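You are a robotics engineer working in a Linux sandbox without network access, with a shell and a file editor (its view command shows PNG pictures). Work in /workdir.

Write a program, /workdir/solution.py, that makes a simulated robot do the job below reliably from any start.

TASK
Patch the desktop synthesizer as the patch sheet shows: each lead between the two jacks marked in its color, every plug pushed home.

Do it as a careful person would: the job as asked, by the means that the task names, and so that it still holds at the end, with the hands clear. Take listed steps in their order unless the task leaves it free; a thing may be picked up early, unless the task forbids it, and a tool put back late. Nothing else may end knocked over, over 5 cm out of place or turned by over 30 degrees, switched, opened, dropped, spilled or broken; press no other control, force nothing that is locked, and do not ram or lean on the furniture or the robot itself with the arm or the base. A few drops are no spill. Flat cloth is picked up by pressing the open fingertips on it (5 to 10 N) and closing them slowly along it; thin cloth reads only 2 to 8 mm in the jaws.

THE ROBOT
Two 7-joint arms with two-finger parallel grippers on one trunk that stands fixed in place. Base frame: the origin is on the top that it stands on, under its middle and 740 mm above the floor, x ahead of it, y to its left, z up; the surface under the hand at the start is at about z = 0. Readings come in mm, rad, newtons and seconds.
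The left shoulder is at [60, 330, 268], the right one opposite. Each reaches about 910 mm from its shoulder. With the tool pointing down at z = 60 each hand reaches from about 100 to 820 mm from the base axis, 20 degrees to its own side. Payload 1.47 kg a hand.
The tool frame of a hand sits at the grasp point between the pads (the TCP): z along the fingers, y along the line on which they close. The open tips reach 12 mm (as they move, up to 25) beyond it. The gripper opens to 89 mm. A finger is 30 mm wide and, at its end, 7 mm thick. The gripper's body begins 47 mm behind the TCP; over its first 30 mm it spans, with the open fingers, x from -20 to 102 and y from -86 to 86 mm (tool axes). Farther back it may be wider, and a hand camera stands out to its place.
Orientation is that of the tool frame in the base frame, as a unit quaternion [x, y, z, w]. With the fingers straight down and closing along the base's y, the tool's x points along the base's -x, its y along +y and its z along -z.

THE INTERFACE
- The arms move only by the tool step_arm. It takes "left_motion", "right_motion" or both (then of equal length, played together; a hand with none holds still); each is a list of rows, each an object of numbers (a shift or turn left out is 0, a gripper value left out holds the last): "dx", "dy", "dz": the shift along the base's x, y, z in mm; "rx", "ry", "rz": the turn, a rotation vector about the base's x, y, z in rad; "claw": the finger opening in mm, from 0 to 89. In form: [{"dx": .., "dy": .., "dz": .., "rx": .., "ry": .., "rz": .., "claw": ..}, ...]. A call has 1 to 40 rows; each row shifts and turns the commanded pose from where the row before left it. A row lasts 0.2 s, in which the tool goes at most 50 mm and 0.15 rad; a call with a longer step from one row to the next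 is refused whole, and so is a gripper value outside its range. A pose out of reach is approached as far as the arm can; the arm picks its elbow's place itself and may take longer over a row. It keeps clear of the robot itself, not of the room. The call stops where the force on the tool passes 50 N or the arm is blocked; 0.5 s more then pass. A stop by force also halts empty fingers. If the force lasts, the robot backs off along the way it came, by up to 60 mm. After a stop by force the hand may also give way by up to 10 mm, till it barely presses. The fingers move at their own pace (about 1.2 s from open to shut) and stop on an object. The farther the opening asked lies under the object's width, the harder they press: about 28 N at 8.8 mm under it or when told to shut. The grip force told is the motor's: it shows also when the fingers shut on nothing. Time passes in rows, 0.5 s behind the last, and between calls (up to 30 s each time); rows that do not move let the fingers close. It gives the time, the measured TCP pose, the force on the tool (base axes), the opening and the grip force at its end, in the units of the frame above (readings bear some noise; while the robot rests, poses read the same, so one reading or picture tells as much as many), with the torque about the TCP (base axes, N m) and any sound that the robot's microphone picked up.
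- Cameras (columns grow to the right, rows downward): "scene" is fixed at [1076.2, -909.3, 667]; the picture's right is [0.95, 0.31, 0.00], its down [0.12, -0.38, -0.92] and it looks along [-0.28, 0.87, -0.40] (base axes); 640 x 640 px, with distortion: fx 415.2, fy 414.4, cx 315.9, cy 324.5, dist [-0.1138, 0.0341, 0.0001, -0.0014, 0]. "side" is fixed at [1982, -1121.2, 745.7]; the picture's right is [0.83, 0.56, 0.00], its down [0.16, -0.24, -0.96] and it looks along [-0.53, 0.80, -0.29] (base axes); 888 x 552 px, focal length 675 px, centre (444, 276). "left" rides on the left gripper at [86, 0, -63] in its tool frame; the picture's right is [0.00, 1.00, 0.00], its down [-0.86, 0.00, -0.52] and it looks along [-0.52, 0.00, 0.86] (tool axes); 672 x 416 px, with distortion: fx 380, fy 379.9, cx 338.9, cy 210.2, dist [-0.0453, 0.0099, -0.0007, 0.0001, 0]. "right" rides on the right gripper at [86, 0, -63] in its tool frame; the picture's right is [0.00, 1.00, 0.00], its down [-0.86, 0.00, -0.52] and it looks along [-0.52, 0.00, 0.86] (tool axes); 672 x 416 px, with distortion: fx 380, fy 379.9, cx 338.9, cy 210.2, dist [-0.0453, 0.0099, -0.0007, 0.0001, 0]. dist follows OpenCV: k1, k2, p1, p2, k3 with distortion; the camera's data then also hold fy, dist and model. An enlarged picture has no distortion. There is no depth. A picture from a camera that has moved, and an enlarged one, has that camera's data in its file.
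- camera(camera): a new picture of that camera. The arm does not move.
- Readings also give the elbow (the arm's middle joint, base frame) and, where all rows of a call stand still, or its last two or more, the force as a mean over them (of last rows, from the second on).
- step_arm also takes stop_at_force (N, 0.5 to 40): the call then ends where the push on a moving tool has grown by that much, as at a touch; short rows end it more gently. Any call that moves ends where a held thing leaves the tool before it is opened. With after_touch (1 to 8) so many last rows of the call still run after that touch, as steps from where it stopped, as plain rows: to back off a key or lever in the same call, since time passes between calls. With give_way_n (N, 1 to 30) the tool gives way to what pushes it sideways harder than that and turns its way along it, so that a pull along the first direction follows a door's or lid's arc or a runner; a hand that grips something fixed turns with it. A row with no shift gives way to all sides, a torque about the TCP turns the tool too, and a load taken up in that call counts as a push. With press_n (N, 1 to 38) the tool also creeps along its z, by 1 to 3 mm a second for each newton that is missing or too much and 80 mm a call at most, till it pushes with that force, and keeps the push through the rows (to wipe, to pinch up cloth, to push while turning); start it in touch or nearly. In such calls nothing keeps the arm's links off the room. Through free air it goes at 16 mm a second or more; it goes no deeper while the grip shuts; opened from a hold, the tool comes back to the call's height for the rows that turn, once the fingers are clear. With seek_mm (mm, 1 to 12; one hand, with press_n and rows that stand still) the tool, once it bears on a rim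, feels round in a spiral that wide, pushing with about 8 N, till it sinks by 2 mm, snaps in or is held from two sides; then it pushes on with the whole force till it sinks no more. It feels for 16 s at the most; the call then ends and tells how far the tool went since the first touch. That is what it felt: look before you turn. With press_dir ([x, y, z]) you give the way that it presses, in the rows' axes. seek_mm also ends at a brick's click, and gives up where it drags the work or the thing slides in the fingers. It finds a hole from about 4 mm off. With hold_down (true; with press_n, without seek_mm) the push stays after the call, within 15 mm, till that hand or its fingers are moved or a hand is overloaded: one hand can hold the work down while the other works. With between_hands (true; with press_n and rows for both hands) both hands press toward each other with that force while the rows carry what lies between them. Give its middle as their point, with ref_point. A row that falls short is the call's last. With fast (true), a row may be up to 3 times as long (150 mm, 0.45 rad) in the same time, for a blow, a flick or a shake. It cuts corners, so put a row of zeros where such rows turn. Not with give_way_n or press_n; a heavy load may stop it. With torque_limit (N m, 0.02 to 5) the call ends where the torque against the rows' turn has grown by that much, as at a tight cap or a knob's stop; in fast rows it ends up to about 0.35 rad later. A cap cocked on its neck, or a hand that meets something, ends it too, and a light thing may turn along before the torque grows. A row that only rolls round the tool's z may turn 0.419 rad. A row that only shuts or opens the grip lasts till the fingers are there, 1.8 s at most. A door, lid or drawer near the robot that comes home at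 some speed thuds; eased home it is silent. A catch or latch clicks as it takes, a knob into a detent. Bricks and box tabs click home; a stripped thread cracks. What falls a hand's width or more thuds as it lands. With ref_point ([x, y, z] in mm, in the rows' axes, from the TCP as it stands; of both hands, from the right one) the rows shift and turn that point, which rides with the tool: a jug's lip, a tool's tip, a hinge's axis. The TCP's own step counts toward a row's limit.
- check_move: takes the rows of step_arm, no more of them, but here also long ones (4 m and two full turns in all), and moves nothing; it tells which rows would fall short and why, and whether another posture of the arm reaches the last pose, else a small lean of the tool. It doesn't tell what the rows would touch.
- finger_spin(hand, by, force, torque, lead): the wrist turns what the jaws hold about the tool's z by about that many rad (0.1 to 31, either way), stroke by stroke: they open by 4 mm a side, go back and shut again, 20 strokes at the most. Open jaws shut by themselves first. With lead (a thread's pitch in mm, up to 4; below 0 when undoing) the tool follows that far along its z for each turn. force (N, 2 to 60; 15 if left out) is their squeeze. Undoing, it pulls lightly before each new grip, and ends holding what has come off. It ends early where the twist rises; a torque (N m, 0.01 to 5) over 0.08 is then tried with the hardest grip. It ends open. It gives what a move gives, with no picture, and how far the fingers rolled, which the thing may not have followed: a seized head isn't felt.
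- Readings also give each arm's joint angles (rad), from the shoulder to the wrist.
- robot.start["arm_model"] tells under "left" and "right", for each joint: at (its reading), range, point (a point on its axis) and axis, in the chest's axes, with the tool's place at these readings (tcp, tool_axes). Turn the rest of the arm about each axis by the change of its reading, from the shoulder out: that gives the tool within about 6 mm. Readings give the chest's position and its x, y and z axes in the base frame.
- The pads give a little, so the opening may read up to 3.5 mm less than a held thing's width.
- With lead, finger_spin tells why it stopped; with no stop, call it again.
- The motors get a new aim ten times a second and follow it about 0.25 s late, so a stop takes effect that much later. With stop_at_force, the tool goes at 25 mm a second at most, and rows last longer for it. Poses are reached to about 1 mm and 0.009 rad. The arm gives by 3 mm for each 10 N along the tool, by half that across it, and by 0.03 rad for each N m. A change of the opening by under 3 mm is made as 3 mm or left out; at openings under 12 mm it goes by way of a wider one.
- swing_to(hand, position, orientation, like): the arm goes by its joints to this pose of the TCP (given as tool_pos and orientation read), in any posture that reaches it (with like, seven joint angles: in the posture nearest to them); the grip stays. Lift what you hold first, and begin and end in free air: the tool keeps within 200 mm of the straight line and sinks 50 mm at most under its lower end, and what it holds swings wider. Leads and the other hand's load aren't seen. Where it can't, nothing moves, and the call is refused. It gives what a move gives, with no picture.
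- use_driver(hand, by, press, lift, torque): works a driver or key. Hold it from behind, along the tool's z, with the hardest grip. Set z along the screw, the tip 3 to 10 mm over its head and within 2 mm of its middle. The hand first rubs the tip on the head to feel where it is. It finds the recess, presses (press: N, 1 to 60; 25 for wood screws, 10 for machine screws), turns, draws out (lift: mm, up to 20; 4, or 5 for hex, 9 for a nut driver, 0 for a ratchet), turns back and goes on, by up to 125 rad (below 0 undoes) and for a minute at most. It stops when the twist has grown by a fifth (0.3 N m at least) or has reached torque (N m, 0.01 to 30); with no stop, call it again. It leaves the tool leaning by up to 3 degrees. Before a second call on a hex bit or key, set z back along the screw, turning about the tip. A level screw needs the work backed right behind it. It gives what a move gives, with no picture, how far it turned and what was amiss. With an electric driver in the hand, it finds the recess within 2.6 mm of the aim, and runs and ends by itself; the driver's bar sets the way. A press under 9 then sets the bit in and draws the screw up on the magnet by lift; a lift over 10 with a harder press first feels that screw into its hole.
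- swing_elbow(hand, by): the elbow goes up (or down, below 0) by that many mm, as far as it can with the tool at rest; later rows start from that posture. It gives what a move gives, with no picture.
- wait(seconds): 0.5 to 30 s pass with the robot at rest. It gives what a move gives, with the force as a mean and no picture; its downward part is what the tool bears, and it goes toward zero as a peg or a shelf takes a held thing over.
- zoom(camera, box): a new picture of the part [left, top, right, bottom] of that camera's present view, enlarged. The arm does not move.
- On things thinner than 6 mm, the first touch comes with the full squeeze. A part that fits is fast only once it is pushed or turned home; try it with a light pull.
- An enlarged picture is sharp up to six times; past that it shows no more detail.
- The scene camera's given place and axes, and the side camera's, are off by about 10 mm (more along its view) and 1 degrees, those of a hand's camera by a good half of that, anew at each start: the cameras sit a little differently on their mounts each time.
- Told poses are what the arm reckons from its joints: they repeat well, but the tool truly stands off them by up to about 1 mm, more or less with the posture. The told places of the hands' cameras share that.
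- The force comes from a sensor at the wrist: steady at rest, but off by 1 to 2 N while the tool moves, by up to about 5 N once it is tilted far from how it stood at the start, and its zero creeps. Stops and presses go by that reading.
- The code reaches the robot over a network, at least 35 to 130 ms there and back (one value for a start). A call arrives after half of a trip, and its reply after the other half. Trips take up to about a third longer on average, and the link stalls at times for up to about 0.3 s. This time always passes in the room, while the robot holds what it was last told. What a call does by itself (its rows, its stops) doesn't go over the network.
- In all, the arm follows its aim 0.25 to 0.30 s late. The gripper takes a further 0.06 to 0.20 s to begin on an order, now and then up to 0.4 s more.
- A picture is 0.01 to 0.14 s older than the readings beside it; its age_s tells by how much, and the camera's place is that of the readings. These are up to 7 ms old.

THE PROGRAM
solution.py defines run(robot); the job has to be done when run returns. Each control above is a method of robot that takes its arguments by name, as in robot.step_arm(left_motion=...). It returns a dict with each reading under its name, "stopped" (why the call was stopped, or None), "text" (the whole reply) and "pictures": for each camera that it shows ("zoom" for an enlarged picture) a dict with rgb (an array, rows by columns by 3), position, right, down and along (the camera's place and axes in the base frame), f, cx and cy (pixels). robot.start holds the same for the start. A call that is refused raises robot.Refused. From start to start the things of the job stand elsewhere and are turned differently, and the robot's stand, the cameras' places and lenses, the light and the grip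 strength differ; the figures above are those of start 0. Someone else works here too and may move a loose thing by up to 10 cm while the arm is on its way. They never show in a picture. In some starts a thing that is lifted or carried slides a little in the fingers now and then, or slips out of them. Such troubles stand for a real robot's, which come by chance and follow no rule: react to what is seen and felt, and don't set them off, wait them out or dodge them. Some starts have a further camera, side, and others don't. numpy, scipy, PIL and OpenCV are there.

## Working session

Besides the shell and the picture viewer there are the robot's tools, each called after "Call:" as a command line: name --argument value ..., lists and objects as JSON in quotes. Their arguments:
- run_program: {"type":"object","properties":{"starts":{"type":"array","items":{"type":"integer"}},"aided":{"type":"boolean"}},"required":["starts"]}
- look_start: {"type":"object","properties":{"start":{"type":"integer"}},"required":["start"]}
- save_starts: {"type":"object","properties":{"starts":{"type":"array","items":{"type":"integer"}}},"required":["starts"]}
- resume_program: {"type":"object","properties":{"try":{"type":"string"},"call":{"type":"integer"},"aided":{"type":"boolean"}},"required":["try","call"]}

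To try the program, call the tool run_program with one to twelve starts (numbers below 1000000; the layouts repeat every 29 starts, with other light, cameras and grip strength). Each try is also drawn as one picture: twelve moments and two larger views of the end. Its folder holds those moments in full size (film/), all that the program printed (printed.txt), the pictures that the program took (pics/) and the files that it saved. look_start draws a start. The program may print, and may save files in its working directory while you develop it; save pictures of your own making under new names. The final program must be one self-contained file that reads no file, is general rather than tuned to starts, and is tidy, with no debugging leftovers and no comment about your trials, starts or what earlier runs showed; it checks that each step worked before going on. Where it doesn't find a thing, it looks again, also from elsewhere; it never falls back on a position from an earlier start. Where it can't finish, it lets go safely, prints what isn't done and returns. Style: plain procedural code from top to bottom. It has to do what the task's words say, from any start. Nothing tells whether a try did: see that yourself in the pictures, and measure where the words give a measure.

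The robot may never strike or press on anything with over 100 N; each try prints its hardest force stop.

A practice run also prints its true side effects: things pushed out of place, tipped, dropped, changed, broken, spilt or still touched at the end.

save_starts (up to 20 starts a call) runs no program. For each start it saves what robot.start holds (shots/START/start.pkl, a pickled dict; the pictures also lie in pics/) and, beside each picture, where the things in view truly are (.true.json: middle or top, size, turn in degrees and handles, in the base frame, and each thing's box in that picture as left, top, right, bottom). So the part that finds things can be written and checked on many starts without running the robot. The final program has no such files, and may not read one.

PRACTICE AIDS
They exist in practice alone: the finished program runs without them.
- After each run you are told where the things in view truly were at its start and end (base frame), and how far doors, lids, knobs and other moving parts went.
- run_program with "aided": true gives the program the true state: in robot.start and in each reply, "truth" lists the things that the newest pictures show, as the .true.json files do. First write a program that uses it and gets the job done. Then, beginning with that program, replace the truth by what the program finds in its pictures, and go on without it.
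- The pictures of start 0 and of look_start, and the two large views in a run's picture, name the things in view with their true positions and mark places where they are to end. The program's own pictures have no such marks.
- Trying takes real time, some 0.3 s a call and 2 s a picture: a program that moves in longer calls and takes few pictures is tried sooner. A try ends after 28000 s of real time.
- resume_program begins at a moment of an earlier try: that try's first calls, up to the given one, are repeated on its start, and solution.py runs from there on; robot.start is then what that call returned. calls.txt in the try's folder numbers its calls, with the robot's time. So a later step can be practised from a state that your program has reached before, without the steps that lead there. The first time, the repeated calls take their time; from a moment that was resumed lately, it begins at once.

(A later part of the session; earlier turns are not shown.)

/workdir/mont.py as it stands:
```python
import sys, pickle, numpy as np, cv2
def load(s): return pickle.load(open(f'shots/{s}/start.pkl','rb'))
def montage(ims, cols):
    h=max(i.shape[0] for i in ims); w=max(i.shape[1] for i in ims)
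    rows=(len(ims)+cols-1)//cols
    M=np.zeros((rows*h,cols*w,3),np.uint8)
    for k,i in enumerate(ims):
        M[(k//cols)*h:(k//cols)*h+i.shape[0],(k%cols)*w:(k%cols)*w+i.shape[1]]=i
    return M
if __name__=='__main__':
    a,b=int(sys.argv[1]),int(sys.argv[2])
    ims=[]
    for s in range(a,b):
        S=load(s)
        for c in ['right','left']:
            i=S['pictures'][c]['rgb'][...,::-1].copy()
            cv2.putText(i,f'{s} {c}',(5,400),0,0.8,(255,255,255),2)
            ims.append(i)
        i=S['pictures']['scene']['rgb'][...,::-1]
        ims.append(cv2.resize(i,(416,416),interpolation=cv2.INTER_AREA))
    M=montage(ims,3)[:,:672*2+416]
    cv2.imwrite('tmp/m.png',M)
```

View /workdir/tmp/m.png

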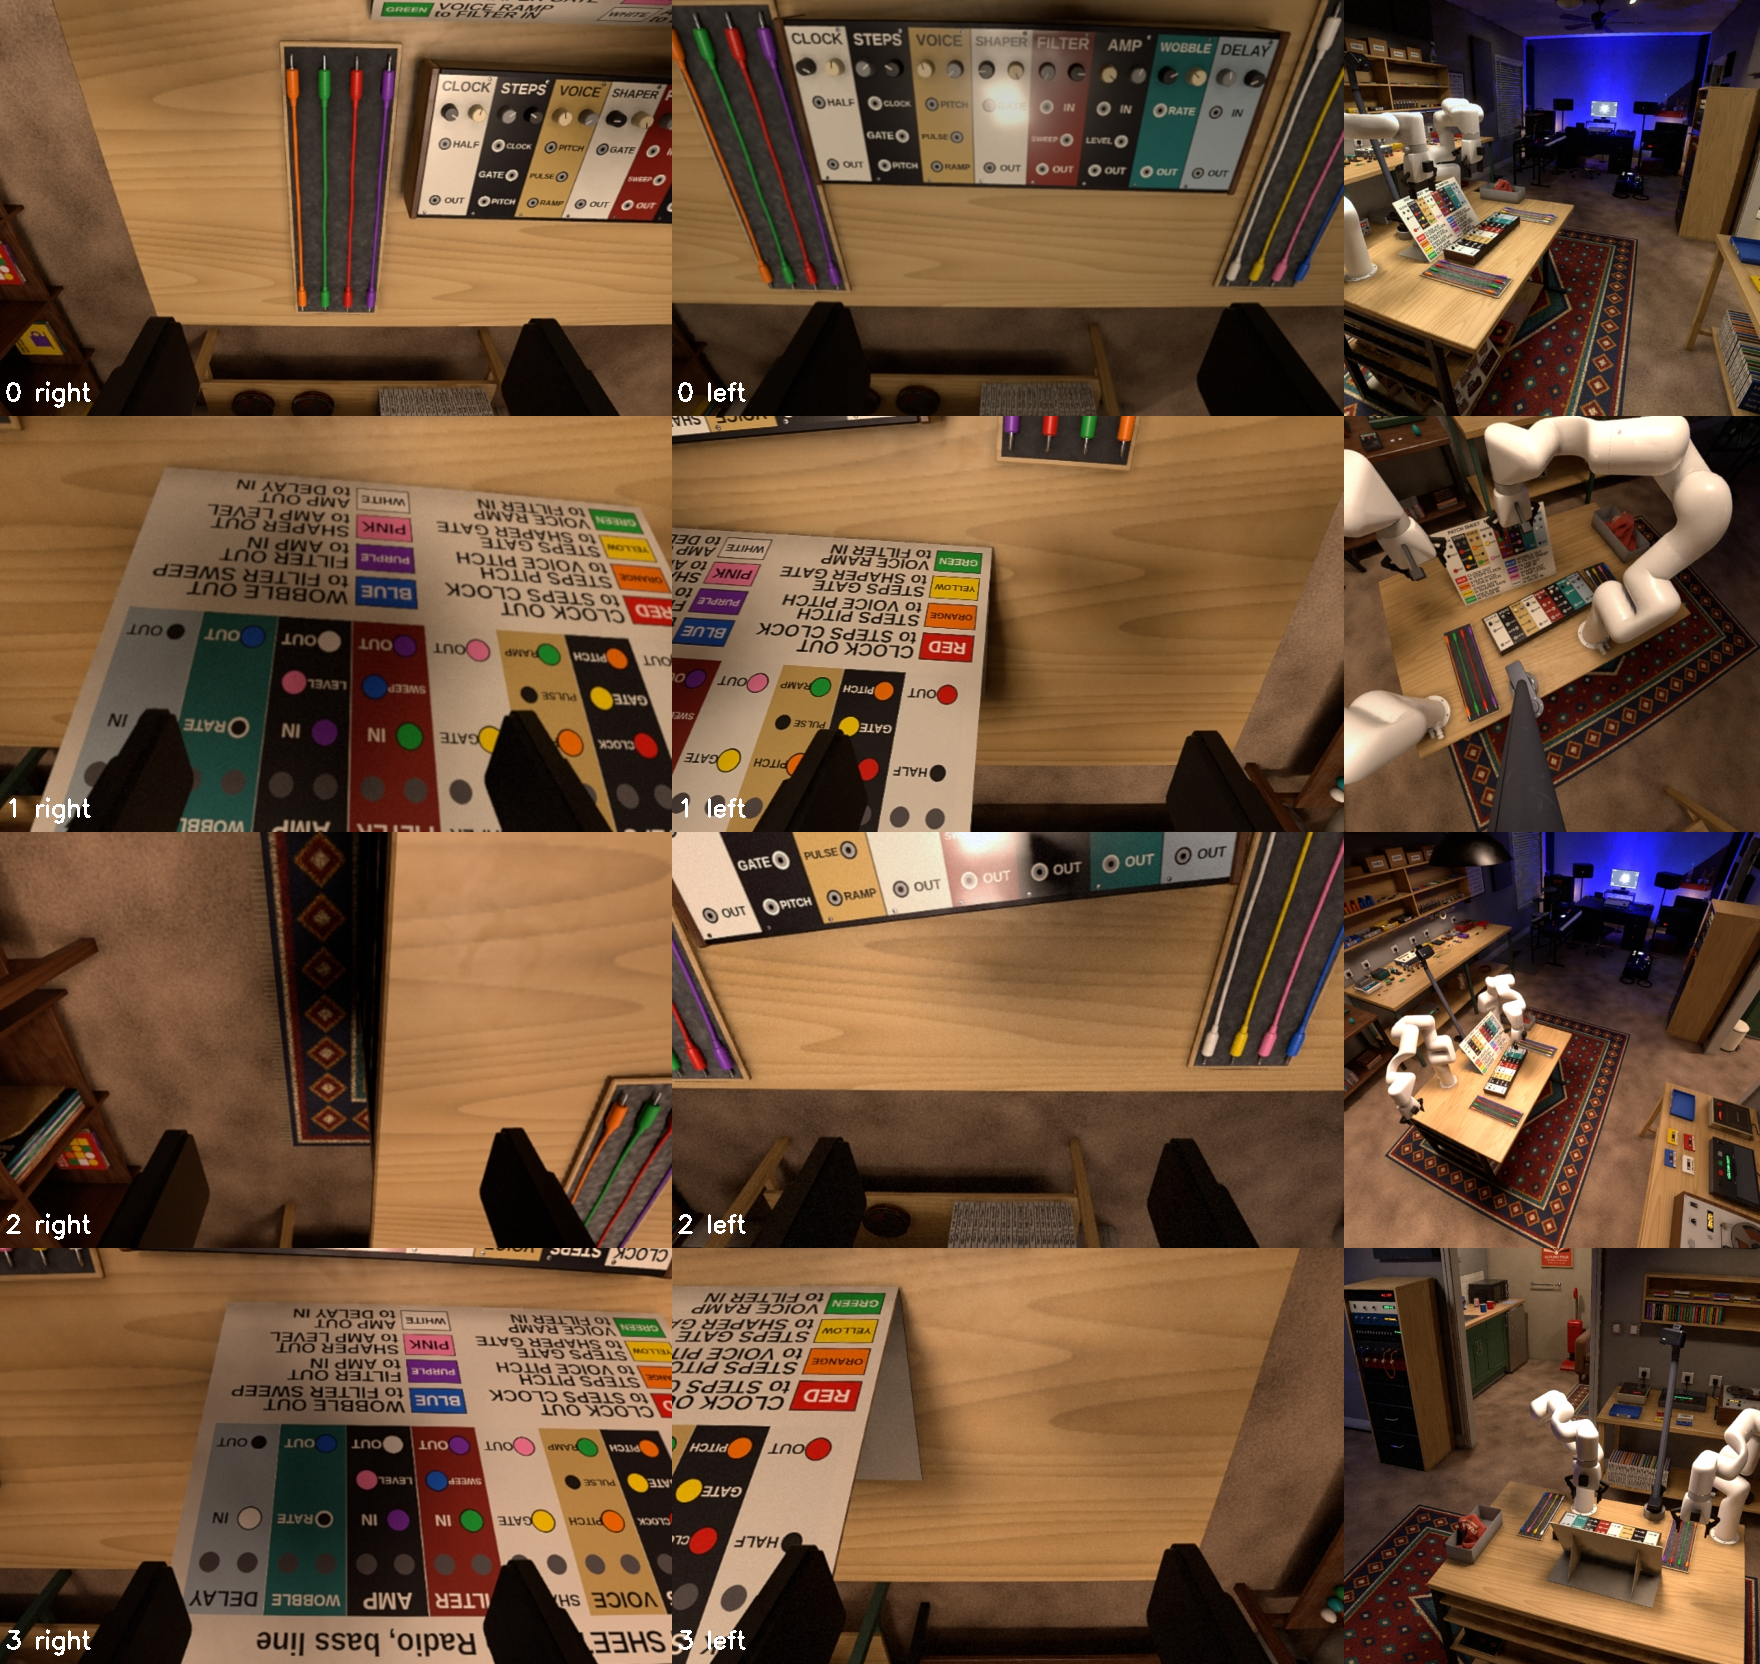

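```bash
cd /workdir && cat > tmp/a.py <<'EOF'
import sys; sys.path.insert(0,'.')
from mont import *
import json
ims=[]
for s in range(29):
    S=load(s)
    i=S['pictures']['scene']['rgb'][...,::-1].copy()
    i=cv2.resize(i,(400,400),interpolation=cv2.INTER_AREA)
    cv2.putText(i,f'{s}',(5,390),0,0.8,(255,255,255),2)
    ims.append(i)
    th={}
    for c in S['pictures']:
        for t in json.load(open(f'shots/{s}/pics/000_{c}.true.json'))['things']:
            th[(t['name'],tuple(t['centre']))]=t
    print(s, list(S['pictures']), S['left_tool_pos'], S['right_tool_pos'], S['arm_model']['left']['point'][0], S['arm_model']['right']['point'][0], S['chest position'], S['pictures']['scene']['position'])
    print('    ', '; '.join(f"{k[0].split()[0]} {k[1][0]:.0f},{k[1][1]:.0f},{k[1][2]:.0f}" for k in sorted(th) if 'lead' in k[0]), set(k[0] for k in th if 'mini' not in k[0]))
cv2.imwrite('tmp/m.png',montage(ims[:15],5))
cv2.imwrite('tmp/m2.png',montage(ims[15:],5))
EOF
python3 tmp/a.py
```

```text
0 ['scene', 'right', 'left', 'side'] [377.8, 104.9, 352.6] [344.6, -187.4, 348.4] [60.0, 330.0, 0.0] [60.0, -330.0, 0.0] [-0.0, -0.0, 268.1] [1076.2 -909.3  667. ]
     blue 483,494,11; green 489,-208,11; orange 488,-240,11; purple 490,-144,11; red 489,-176,11; yellow 481,430,11 set()
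1 ['scene', 'right', 'left', 'side'] [378.5, 100.5, 309.0] [420.2, -193.4, 281.3] [60.0, 330.0, 0.0] [60.0, -330.0, 0.0] [0.1, -0.1, 268.0] [-105.   -28.8  768.6]
     blue 167,-554,11; green 153,172,11; orange 155,203,11; purple 149,108,11; red 151,140,11; yellow 169,-490,11 set()
2 ['scene', 'right', 'left', 'side'] [509.7, -14.8, 296.7] [202.4, -704.7, 215.7] [60.0, 330.0, 0.0] [60.0, -330.0, 0.0] [-0.0, -0.1, 268.0] [ 1161.1 -1021.9  1480.4]
     blue 485,298,11; green 507,-406,11; orange 508,-438,11; purple 506,-342,11; red 507,-374,11; yellow 485,234,11 set()
3 ['scene', 'right', 'left', 'side'] [426.6, 178.8, 279.2] [403.8, -224.5, 324.4] [60.0, 330.0, 0.0] [60.0, -330.0, 0.0] [-0.1, -0.1, 268.0] [1770.4  157.  1302.9]
     blue 165,-548,11; green 165,160,11; orange 166,192,11; purple 162,96,11; red 164,128,11; yellow 165,-484,11 set()
4 ['scene', 'right', 'left', 'side'] [367.3, 458.7, 363.4] [462.5, 4.1, 349.1] [60.0, 330.0, 0.0] [60.0, -330.0, 0.0] [-0.1, 0.1, 268.0] [-101.3   20.7  768.7]
     blue 165,-248,11; green 142,472,11; orange 142,504,11; purple 142,408,11; red 142,440,11; yellow 165,-184,11 set()
5 ['scene', 'right', 'left', 'side'] [462.9, 7.6, 343.9] [337.3, -316.9, 346.1] [60.0, 330.0, 0.0] [60.0, -330.0, 0.0] [-0.1, -0.3, 268.0] [1189.4 -907.8 1296.8]
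     blue 485,398,11; green 483,-327,11; orange 482,-359,11; purple 484,-263,11; red 483,-295,11; yellow 485,334,11 set()
6 ['scene', 'right', 'left', 'side'] [373.1, 117.4, 304.8] [412.1, -211.2, 301.0] [60.0, 330.0, 0.0] [60.0, -330.0, 0.0] [0.2, -0.0, 268.0] [1141.2  -63.5  815.7]
     blue 165,-548,11; green 150,155,11; orange 150,187,11; purple 150,91,11; red 150,123,11; yellow 165,-484,11 set()
7 ['scene', 'right', 'left', 'side'] [461.8, 31.4, 312.3] [379.1, -265.1, 340.2] [60.0, 330.0, 0.0] [60.0, -330.0, 0.0] [-0.1, 0.0, 268.0] [ 859.6 -783.6 1211.1]
     blue 485,398,11; green 485,-306,11; orange 485,-338,11; purple 485,-242,11; red 485,-274,11; yellow 485,334,11 set()
8 ['scene', 'right', 'left', 'side'] [383.3, 79.7, 305.6] [359.2, -155.7, 319.2] [60.0, 330.0, 0.0] [60.0, -330.0, 0.0] [0.1, 0.1, 267.9] [1737.7  264.4 1215.1]
     blue 165,-548,11; green 149,159,11; orange 150,190,11; purple 148,94,11; red 148,127,11; yellow 165,-484,11 set()
9 ['scene', 'right', 'left', 'side'] [378.3, 98.0, 343.4] [430.8, -167.8, 292.9] [60.0, 330.0, 0.0] [60.0, -330.0, 0.0] [0.1, 0.2, 268.0] [ 1099.5 -2566.2  1431.3]
     blue 165,-548,11; pink 165,-516,11; white 165,-452,11; yellow 165,-484,11 set()
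10 ['scene', 'right', 'left', 'side'] [383.9, 73.7, 285.8] [376.5, -269.0, 316.2] [60.0, 330.0, 0.0] [60.0, -330.0, 0.0] [-0.1, -0.0, 268.0] [ 1282.4 -1395.5   661.5]
     blue 485,398,11; green 481,-321,11; orange 481,-353,11; purple 481,-257,11; red 481,-289,11; yellow 485,334,11 set()
11 ['scene', 'right', 'left', 'side'] [457.8, 68.8, 259.6] [376.3, -270.1, 318.8] [60.0, 330.0, 0.0] [60.0, -330.0, 0.0] [0.1, -0.0, 267.9] [1730.3 -490.7 1548.3]
     blue 483,399,11; green 497,-311,11; orange 497,-343,11; purple 497,-247,11; red 497,-279,11; yellow 485,335,11 set()
12 ['scene', 'right', 'left', 'side'] [68.3, 730.4, 320.7] [386.3, 64.0, 304.8] [60.0, 330.0, 0.0] [60.0, -330.0, 0.0] [0.1, 0.2, 268.2] [-102.7   22.   768.1]
     blue 165,-248,11; green 164,480,11; orange 164,511,11; purple 164,415,11; red 164,448,11; yellow 165,-184,11 set()
13 ['scene', 'right', 'left', 'side'] [366.3, 138.3, 365.2] [428.7, -174.4, 272.8] [60.0, 330.0, 0.0] [60.0, -330.0, 0.0] [0.0, 0.1, 267.9] [ 1110.6 -1667.2  1461.1]
     blue 165,-548,11; left 149,159,4; pink 165,-516,11; white 165,-452,11; yellow 165,-484,11 {'left lead board', 'patch sheet', 'desktop synthesizer'}
14 ['scene', 'right', 'left', 'side'] [318.8, -32.1, 368.4] [549.8, -330.4, 216.4] [60.0, 330.0, 0.0] [60.0, -330.0, 0.0] [-0.2, 0.1, 268.0] [ 1182.8 -1489.1   556.8]
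     blue 485,298,11; green 487,-407,11; orange 487,-439,11; purple 486,-343,11; red 487,-375,11; yellow 485,234,11 set()
15 ['scene', 'right', 'left', 'side'] [429.5, 172.3, 308.5] [400.2, -231.6, 275.3] [60.0, 330.0, 0.0] [60.0, -330.0, 0.0] [0.0, 0.2, 267.8] [-101.4  -27.1  770.4]
     blue 165,-548,11; green 159,168,11; orange 159,199,11; purple 158,103,11; red 158,136,11; yellow 165,-484,11 set()
16 ['scene', 'right', 'left', 'side'] [387.3, 57.2, 297.3] [433.8, -329.7, 297.9] [60.0, 330.0, 0.0] [60.0, -330.0, 0.0] [0.0, 0.0, 267.9] [ 832.7 -979.9  593.1]
     blue 485,448,11; green 482,-266,11; orange 482,-298,11; purple 483,-202,11; red 482,-234,11; yellow 485,384,11 set()
17 ['scene', 'right', 'left', 'side'] [387.6, -56.1, 334.6] [549.7, -330.6, 334.6] [60.0, 330.0, 0.0] [60.0, -330.0, 0.0] [0.0, 0.0, 268.0] [ 1088.1 -1486.1   605.1]
     blue 485,298,11; green 501,-414,11; orange 501,-446,11; purple 502,-350,11; red 502,-382,11; yellow 485,234,11 set()
18 ['scene', 'right', 'left', 'side'] [462.0, 31.7, 295.7] [664.8, -329.9, 216.0] [60.0, 330.0, 0.0] [60.0, -330.0, 0.0] [-0.2, -0.0, 268.1] [1098.9 2961.2 1049. ]
     blue 485,395,11; green 484,-329,11; orange 483,-361,11; pink 483,363,11; purple 485,-265,11; red 484,-297,11; white 480,299,11; yellow 482,331,11 set()
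19 ['scene', 'right', 'left', 'side'] [455.3, 83.4, 262.1] [445.5, -380.7, 263.3] [60.0, 330.0, 0.0] [60.0, -330.0, 0.0] [-0.1, -0.1, 267.8] [ 1495.6 -1381.5   735.8]
     blue 485,398,11; green 484,-325,11; orange 485,-357,11; purple 482,-261,11; red 483,-293,11; yellow 485,334,11 set()
20 ['scene', 'right', 'left', 'side'] [384.1, 76.3, 305.0] [324.9, -219.8, 360.1] [60.0, 330.0, 0.0] [60.0, -330.0, 0.0] [0.1, -0.0, 268.1] [1253.8 -660.9 1435.6]
     blue 481,395,11; green 485,-306,11; orange 485,-338,11; purple 485,-242,11; red 485,-274,11; yellow 481,331,11 set()
21 ['scene', 'right', 'left', 'side'] [445.8, 125.1, 291.1] [363.2, -146.6, 359.2] [60.0, 330.0, 0.0] [60.0, -330.0, 0.0] [-0.1, -0.0, 267.9] [1052.7 -998.6 1425.5]
     blue 485,498,11; green 501,-215,11; orange 500,-247,11; purple 504,-151,11; red 503,-184,11; yellow 485,434,11 set()
22 ['scene', 'right', 'left', 'side'] [454.5, 89.6, 280.2] [549.5, -329.8, 280.6] [60.0, 330.0, 0.0] [60.0, -330.0, 0.0] [-0.0, -0.1, 268.0] [ 1440.5 -1317.6   812.9]
     blue 481,411,11; green 485,-306,11; orange 485,-338,11; purple 485,-242,11; red 485,-274,11; yellow 485,348,11 set()
23 ['scene', 'right', 'left', 'side'] [462.7, -7.1, 279.7] [433.7, -329.9, 280.0] [60.0, 330.0, 0.0] [60.0, -330.0, 0.0] [-0.2, 0.1, 268.0] [1424.2 -770.3 1444.9]
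     blue 485,297,11; green 499,-424,11; orange 497,-456,11; purple 502,-360,11; red 500,-392,11; yellow 483,233,11 set()
24 ['scene', 'right', 'left', 'side'] [389.6, 39.9, 312.6] [426.4, -366.4, 273.5] [60.0, 330.0, 0.0] [60.0, -330.0, 0.0] [-0.0, -0.0, 268.0] [1091.1 -966.5 1020.8]
     blue 485,348,11; green 501,-372,11; orange 500,-404,11; purple 503,-308,11; red 502,-340,11; yellow 485,284,11 set()
25 ['scene', 'right', 'left', 'side'] [327.6, 484.9, 368.2] [517.5, 2.8, 302.5] [60.0, 330.0, 0.0] [60.0, -330.0, 0.0] [-0.1, -0.0, 268.0] [-102.3   20.9  768.1]
     blue 165,-248,11; green 157,476,11; orange 158,508,11; purple 155,412,11; red 156,444,11; yellow 165,-184,11 set()
26 ['scene', 'right', 'left', 'side'] [362.4, 148.5, 317.7] [361.6, -149.3, 322.9] [60.0, 330.0, 0.0] [60.0, -330.0, 0.0] [0.1, -0.0, 268.1] [  854.9 -2240.2  1386.5]
     blue 165,-542,11; green 148,174,11; orange 150,205,11; purple 146,110,11; red 147,142,11; yellow 169,-479,11 set()
27 ['scene', 'right', 'left', 'side'] [370.2, 127.7, 314.0] [466.7, -294.5, 271.2] [60.0, 330.0, 0.0] [60.0, -330.0, 0.0] [0.1, -0.1, 267.9] [-103.5  -21.5  767.5]
     blue 165,-548,11; green 151,166,11; orange 154,198,11; purple 147,102,11; red 149,134,11; yellow 165,-484,11 set()
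28 ['scene', 'right', 'left', 'side'] [380.2, 91.1, 351.7] [358.8, -157.2, 325.3] [60.0, 330.0, 0.0] [60.0, -330.0, 0.0] [-0.1, 0.1, 268.2] [1332.9  170.9 1022.1]
     blue 166,-547,11; green 148,159,11; orange 148,191,11; purple 149,95,11; red 148,127,11; yellow 169,-483,11 set()
```

View /workdir/tmp/m.png

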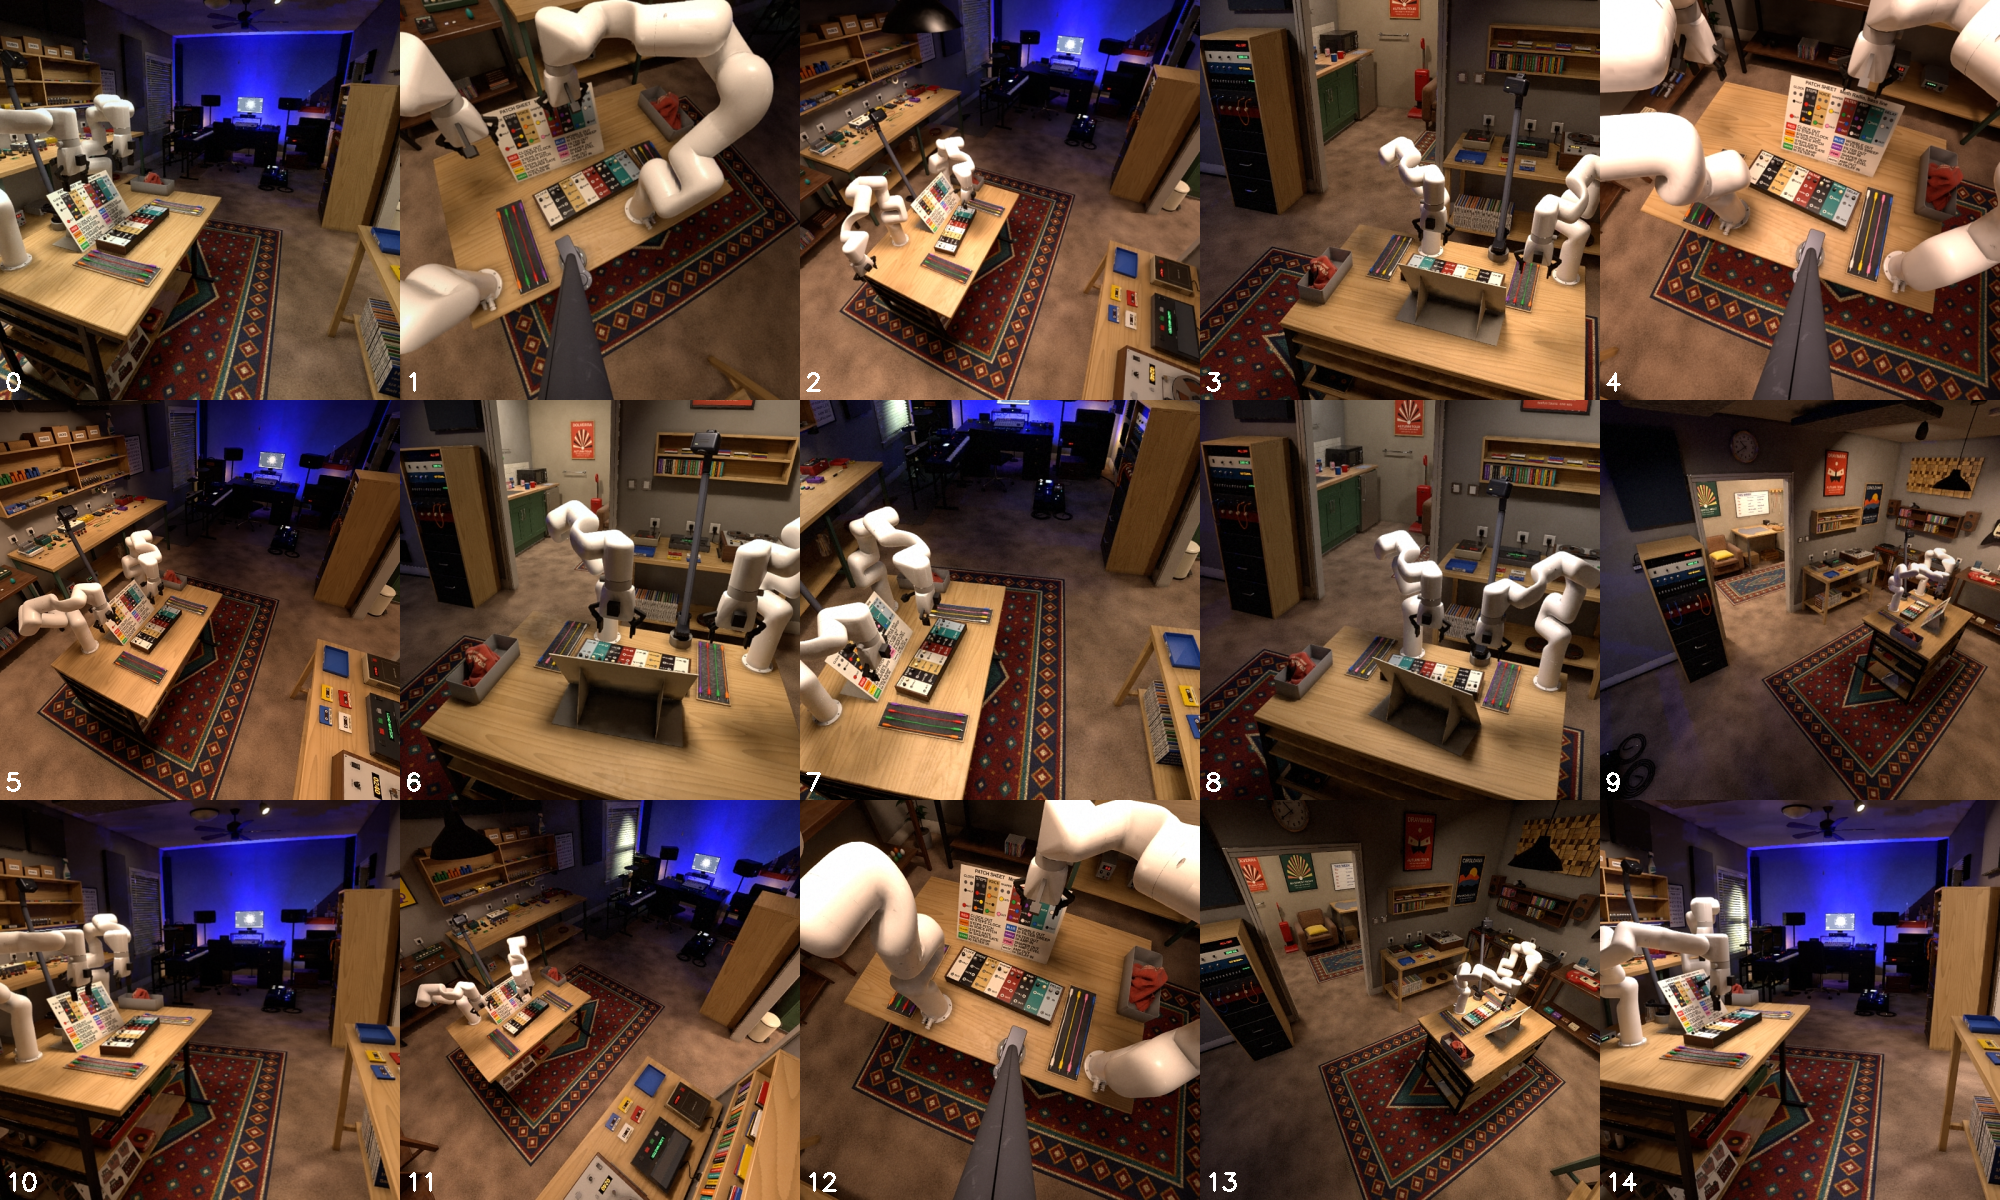

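View /workdir/tmp/m2.png

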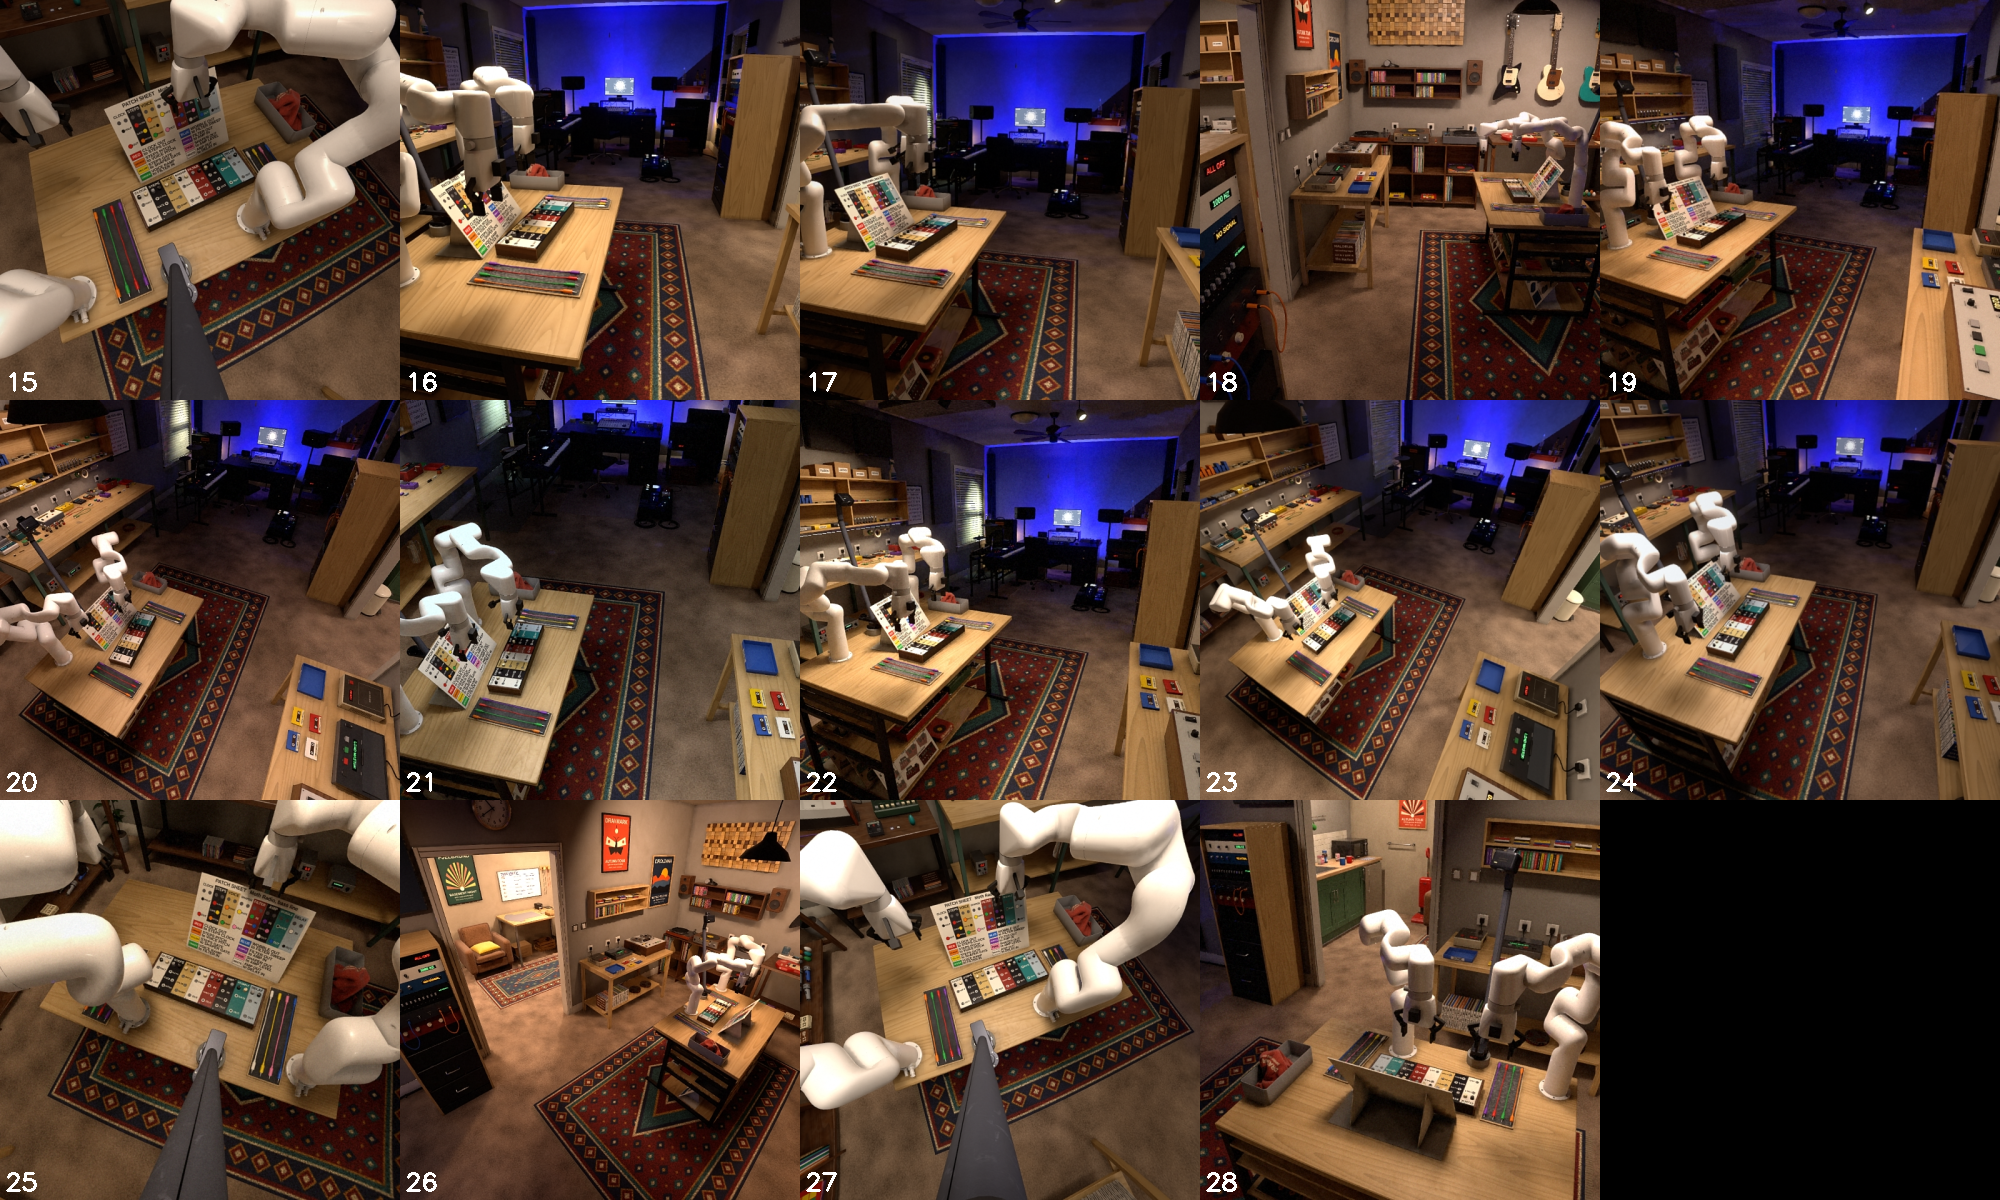

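```bash
cd /workdir && python3 - <<'EOF'
import json
for s in [13]:
    for c in ['scene','left','right','side']:
        for t in json.load(open(f'shots/{s}/pics/000_{c}.true.json'))['things']:
            if c=='scene' or 'mini' not in t['name']: print(c,t)
for s in range(29):
    th={}
    for c in ['scene','left','right','side']:
        for t in json.load(open(f'shots/{s}/pics/000_{c}.true.json'))['things']:
            if 'corners' in t and 'mini' in t['name']: th[t['name']]=t
    import numpy as np
    print(s,[(k.split()[0],round(float(np.linalg.norm(np.array(t['corners'][0])-t['corners'][1]))),round(float(np.degrees(np.arctan2(*(np.array(t['corners'][0])-t['corners'][1])[[1,0]]))))) for k,t in th.items()])
EOF
python3 mont.py 4 8
```

```text
scene {'name': 'red mini plug', 'centre': [302.0, 138.0, 14.0], 'size': [11.0, 11.0, 41.0], 'yaw': -95.0, 'tilt': 90, 'foot_top_z': [8.0, 19.0]}
scene {'name': 'orange mini plug', 'centre': [304.0, 202.0, 14.0], 'size': [11.0, 11.0, 41.0], 'yaw': -95.0, 'tilt': 90, 'foot_top_z': [8.0, 19.0]}
scene {'name': 'yellow mini lead', 'centre': [165.0, -484.0, 11.0], 'corners': [[40.0, -484.0, 14.0], [290.0, -484.0, 14.0], [290.0, -484.0, 14.0], [40.0, -484.0, 14.0]], 'top_z': 14.0}
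scene {'name': 'green mini plug', 'centre': [303.0, 170.0, 14.0], 'size': [11.0, 11.0, 41.0], 'yaw': -95.0, 'tilt': 90, 'foot_top_z': [8.0, 19.0]}
scene {'name': 'blue mini lead', 'centre': [165.0, -548.0, 11.0], 'corners': [[40.0, -548.0, 14.0], [290.0, -548.0, 14.0], [290.0, -548.0, 14.0], [40.0, -548.0, 14.0]], 'top_z': 14.0}
scene {'name': 'blue mini plug', 'centre': [11.0, -548.0, 14.0], 'size': [11.0, 11.0, 41.0], 'yaw': 88.0, 'tilt': 90, 'foot_top_z': [8.0, 19.0]}
scene {'name': 'purple mini plug', 'centre': [301.0, 106.0, 14.0], 'size': [11.0, 11.0, 41.0], 'yaw': -95.0, 'tilt': 90, 'foot_top_z': [8.0, 19.0]}
scene {'name': 'pink mini lead', 'centre': [165.0, -516.0, 11.0], 'corners': [[40.0, -516.0, 14.0], [290.0, -516.0, 14.0], [290.0, -516.0, 14.0], [40.0, -516.0, 14.0]], 'top_z': 14.0}
scene {'name': 'white mini lead', 'centre': [165.0, -452.0, 11.0], 'corners': [[40.0, -452.0, 14.0], [290.0, -452.0, 14.0], [290.0, -452.0, 14.0], [40.0, -452.0, 14.0]], 'top_z': 14.0}
scene {'name': 'patch sheet', 'centre': [506.0, -142.0, 133.0], 'size': [420.0, 193.0, 265.0], 'yaw': -83.0, 'tilt': 0, 'foot_top_z': [0.0, 265.0], 'box': [454, 330, 530, 399]}
scene {'name': 'desktop synthesizer', 'centre': [235.0, -183.0, 31.0], 'size': [450.0, 162.0, 62.0], 'yaw': -84.0, 'tilt': 0, 'foot_top_z': [0.0, 62.0], 'box': [417, 321, 481, 368]}
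scene {'name': 'left lead board', 'centre': [149.0, 159.0, 4.0], 'size': [122.0, 370.0, 8.0], 'yaw': -92.0, 'tilt': 0, 'foot_top_z': [0.0, 8.0], 'box': [455, 305, 500, 340]}
left {'name': 'patch sheet', 'centre': [506.0, -142.0, 133.0], 'size': [420.0, 193.0, 265.0], 'yaw': -83.0, 'tilt': 0, 'foot_top_z': [0.0, 265.0], 'box': [-3, 94, 289, 424]}
left {'name': 'desktop synthesizer', 'centre': [235.0, -183.0, 31.0], 'size': [450.0, 162.0, 62.0], 'yaw': -84.0, 'tilt': 0, 'foot_top_z': [0.0, 62.0], 'box': [-2, -5, 237, 32]}
left {'name': 'left lead board', 'centre': [149.0, 159.0, 4.0], 'size': [122.0, 370.0, 8.0], 'yaw': -92.0, 'tilt': 0, 'foot_top_z': [0.0, 8.0], 'box': [282, -6, 409, 46]}
right {'name': 'patch sheet', 'centre': [506.0, -142.0, 133.0], 'size': [420.0, 193.0, 265.0], 'yaw': -83.0, 'tilt': 0, 'foot_top_z': [0.0, 265.0], 'box': [30, 41, 680, 421]}
right {'name': 'desktop synthesizer', 'centre': [235.0, -183.0, 31.0], 'size': [450.0, 162.0, 62.0], 'yaw': -84.0, 'tilt': 0, 'foot_top_z': [0.0, 62.0]}
right {'name': 'left lead board', 'centre': [149.0, 159.0, 4.0], 'size': [122.0, 370.0, 8.0], 'yaw': -92.0, 'tilt': 0, 'foot_top_z': [0.0, 8.0]}
side {'name': 'patch sheet', 'centre': [506.0, -142.0, 133.0], 'size': [420.0, 193.0, 265.0], 'yaw': -83.0, 'tilt': 0, 'foot_top_z': [0.0, 265.0], 'box': [587, 139, 677, 224]}
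side {'name': 'desktop synthesizer', 'centre': [235.0, -183.0, 31.0], 'size': [450.0, 162.0, 62.0], 'yaw': -84.0, 'tilt': 0, 'foot_top_z': [0.0, 62.0], 'box': [558, 187, 618, 233]}
side {'name': 'left lead board', 'centre': [149.0, 159.0, 4.0], 'size': [122.0, 370.0, 8.0], 'yaw': -92.0, 'tilt': 0, 'foot_top_z': [0.0, 8.0], 'box': [489, 186, 566, 199]}
0 [('red', 250, -1), ('orange', 250, -1), ('yellow', 250, -1), ('green', 250, -1), ('blue', 250, -1), ('purple', 250, -1)]
1 [('red', 0, 0), ('orange', 0, 0), ('yellow', 0, 0), ('green', 0, 0), ('blue', 0, 0), ('purple', 0, 0)]
2 [('red', 250, 1), ('orange', 250, 1), ('yellow', 250, 0), ('green', 250, 1), ('blue', 250, 0), ('purple', 250, 1)]
3 [('red', 0, 0), ('orange', 0, 0), ('yellow', 250, 180), ('green', 0, 0), ('blue', 250, 180), ('purple', 0, 0)]
4 [('red', 250, -180), ('orange', 250, -180), ('yellow', 250, 180), ('green', 250, -180), ('blue', 250, 180), ('purple', 250, -180)]
5 [('red', 250, -1), ('orange', 250, -1), ('yellow', 250, 0), ('green', 250, -1), ('blue', 250, 0), ('purple', 250, -1)]
6 [('red', 250, -180), ('orange', 250, -180), ('yellow', 250, 180), ('green', 250, -180), ('blue', 250, 180), ('purple', 250, -180)]
7 [('red', 250, 0), ('orange', 250, 0), ('yellow', 250, 0), ('green', 250, 0), ('blue', 250, 0), ('purple', 250, 0)]
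8 [('red', 0, 0), ('orange', 0, 0), ('yellow', 250, 180), ('green', 0, 0), ('blue', 250, 180), ('purple', 0, 0)]
9 [('yellow', 250, 180), ('blue', 250, 180), ('pink', 250, 180), ('white', 250, 180)]
10 [('red', 250, 0), ('orange', 250, 0), ('yellow', 250, 0), ('green', 250, 0), ('blue', 250, 0), ('purple', 250, 0)]
11 [('red', 250, 0), ('orange', 250, 0), ('yellow', 250, 2), ('green', 250, 0), ('blue', 250, 2), ('purple', 250, 0)]
12 [('red', 250, -180), ('orange', 250, -180), ('yellow', 250, 180), ('green', 250, -180), ('blue', 250, 180), ('purple', 250, -180)]
13 [('yellow', 250, 180), ('blue', 250, 180), ('pink', 250, 180), ('white', 250, 180)]
14 [('red', 249, 0), ('orange', 250, 0), ('yellow', 250, 0), ('green', 250, 0), ('blue', 250, 0), ('purple', 250, 0)]
15 [('red', 250, 179), ('orange', 250, 179), ('yellow', 250, 180), ('green', 250, 179), ('blue', 250, 180), ('purple', 250, 179)]
16 [('red', 250, 0), ('orange', 250, 0), ('yellow', 250, 0), ('green', 250, 0), ('blue', 250, 0), ('purple', 250, 0)]
17 [('red', 250, -1), ('orange', 250, -1), ('yellow', 250, 0), ('green', 250, -1), ('blue', 250, 0), ('purple', 250, -1)]
18 [('red', 250, -1), ('orange', 250, -1), ('yellow', 0, 0), ('green', 250, -1), ('blue', 0, 0), ('purple', 250, -1), ('pink', 0, 0), ('white', 0, 0)]
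19 [('red', 250, 2), ('orange', 250, 2), ('yellow', 250, 0), ('green', 250, 2), ('blue', 250, 0), ('purple', 249, 2)]
20 [('red', 250, 0), ('orange', 250, 0), ('yellow', 250, 0), ('green', 250, 0), ('blue', 250, 0), ('purple', 250, 0)]
21 [('red', 0, 0), ('orange', 0, 0), ('yellow', 250, 0), ('green', 0, 0), ('blue', 250, 0), ('purple', 0, 0)]
22 [('red', 250, 0), ('orange', 250, 0), ('yellow', 250, 3), ('green', 250, 0), ('blue', 250, 3), ('purple', 250, 0)]
23 [('red', 0, 0), ('orange', 0, 0), ('yellow', 0, 0), ('green', 0, 0), ('blue', 0, 0), ('purple', 0, 0)]
24 [('red', 0, 0), ('orange', 0, 0), ('yellow', 250, 0), ('green', 0, 0), ('blue', 250, 0), ('purple', 0, 0)]
25 [('red', 0, 0), ('orange', 0, 0), ('yellow', 250, 180), ('green', 0, 0), ('blue', 250, 180), ('purple', 0, 0)]
26 [('red', 0, 0), ('orange', 0, 0), ('yellow', 0, 0), ('green', 0, 0), ('blue', 0, 0), ('purple', 0, 0)]
27 [('red', 0, 0), ('orange', 0, 0), ('yellow', 250, 180), ('green', 0, 0), ('blue', 250, 180), ('purple', 0, 0)]
28 [('red', 250, -180), ('orange', 250, -180), ('yellow', 0, 0), ('green', 250, -180), ('blue', 0, 0), ('purple', 250, -180)]
```

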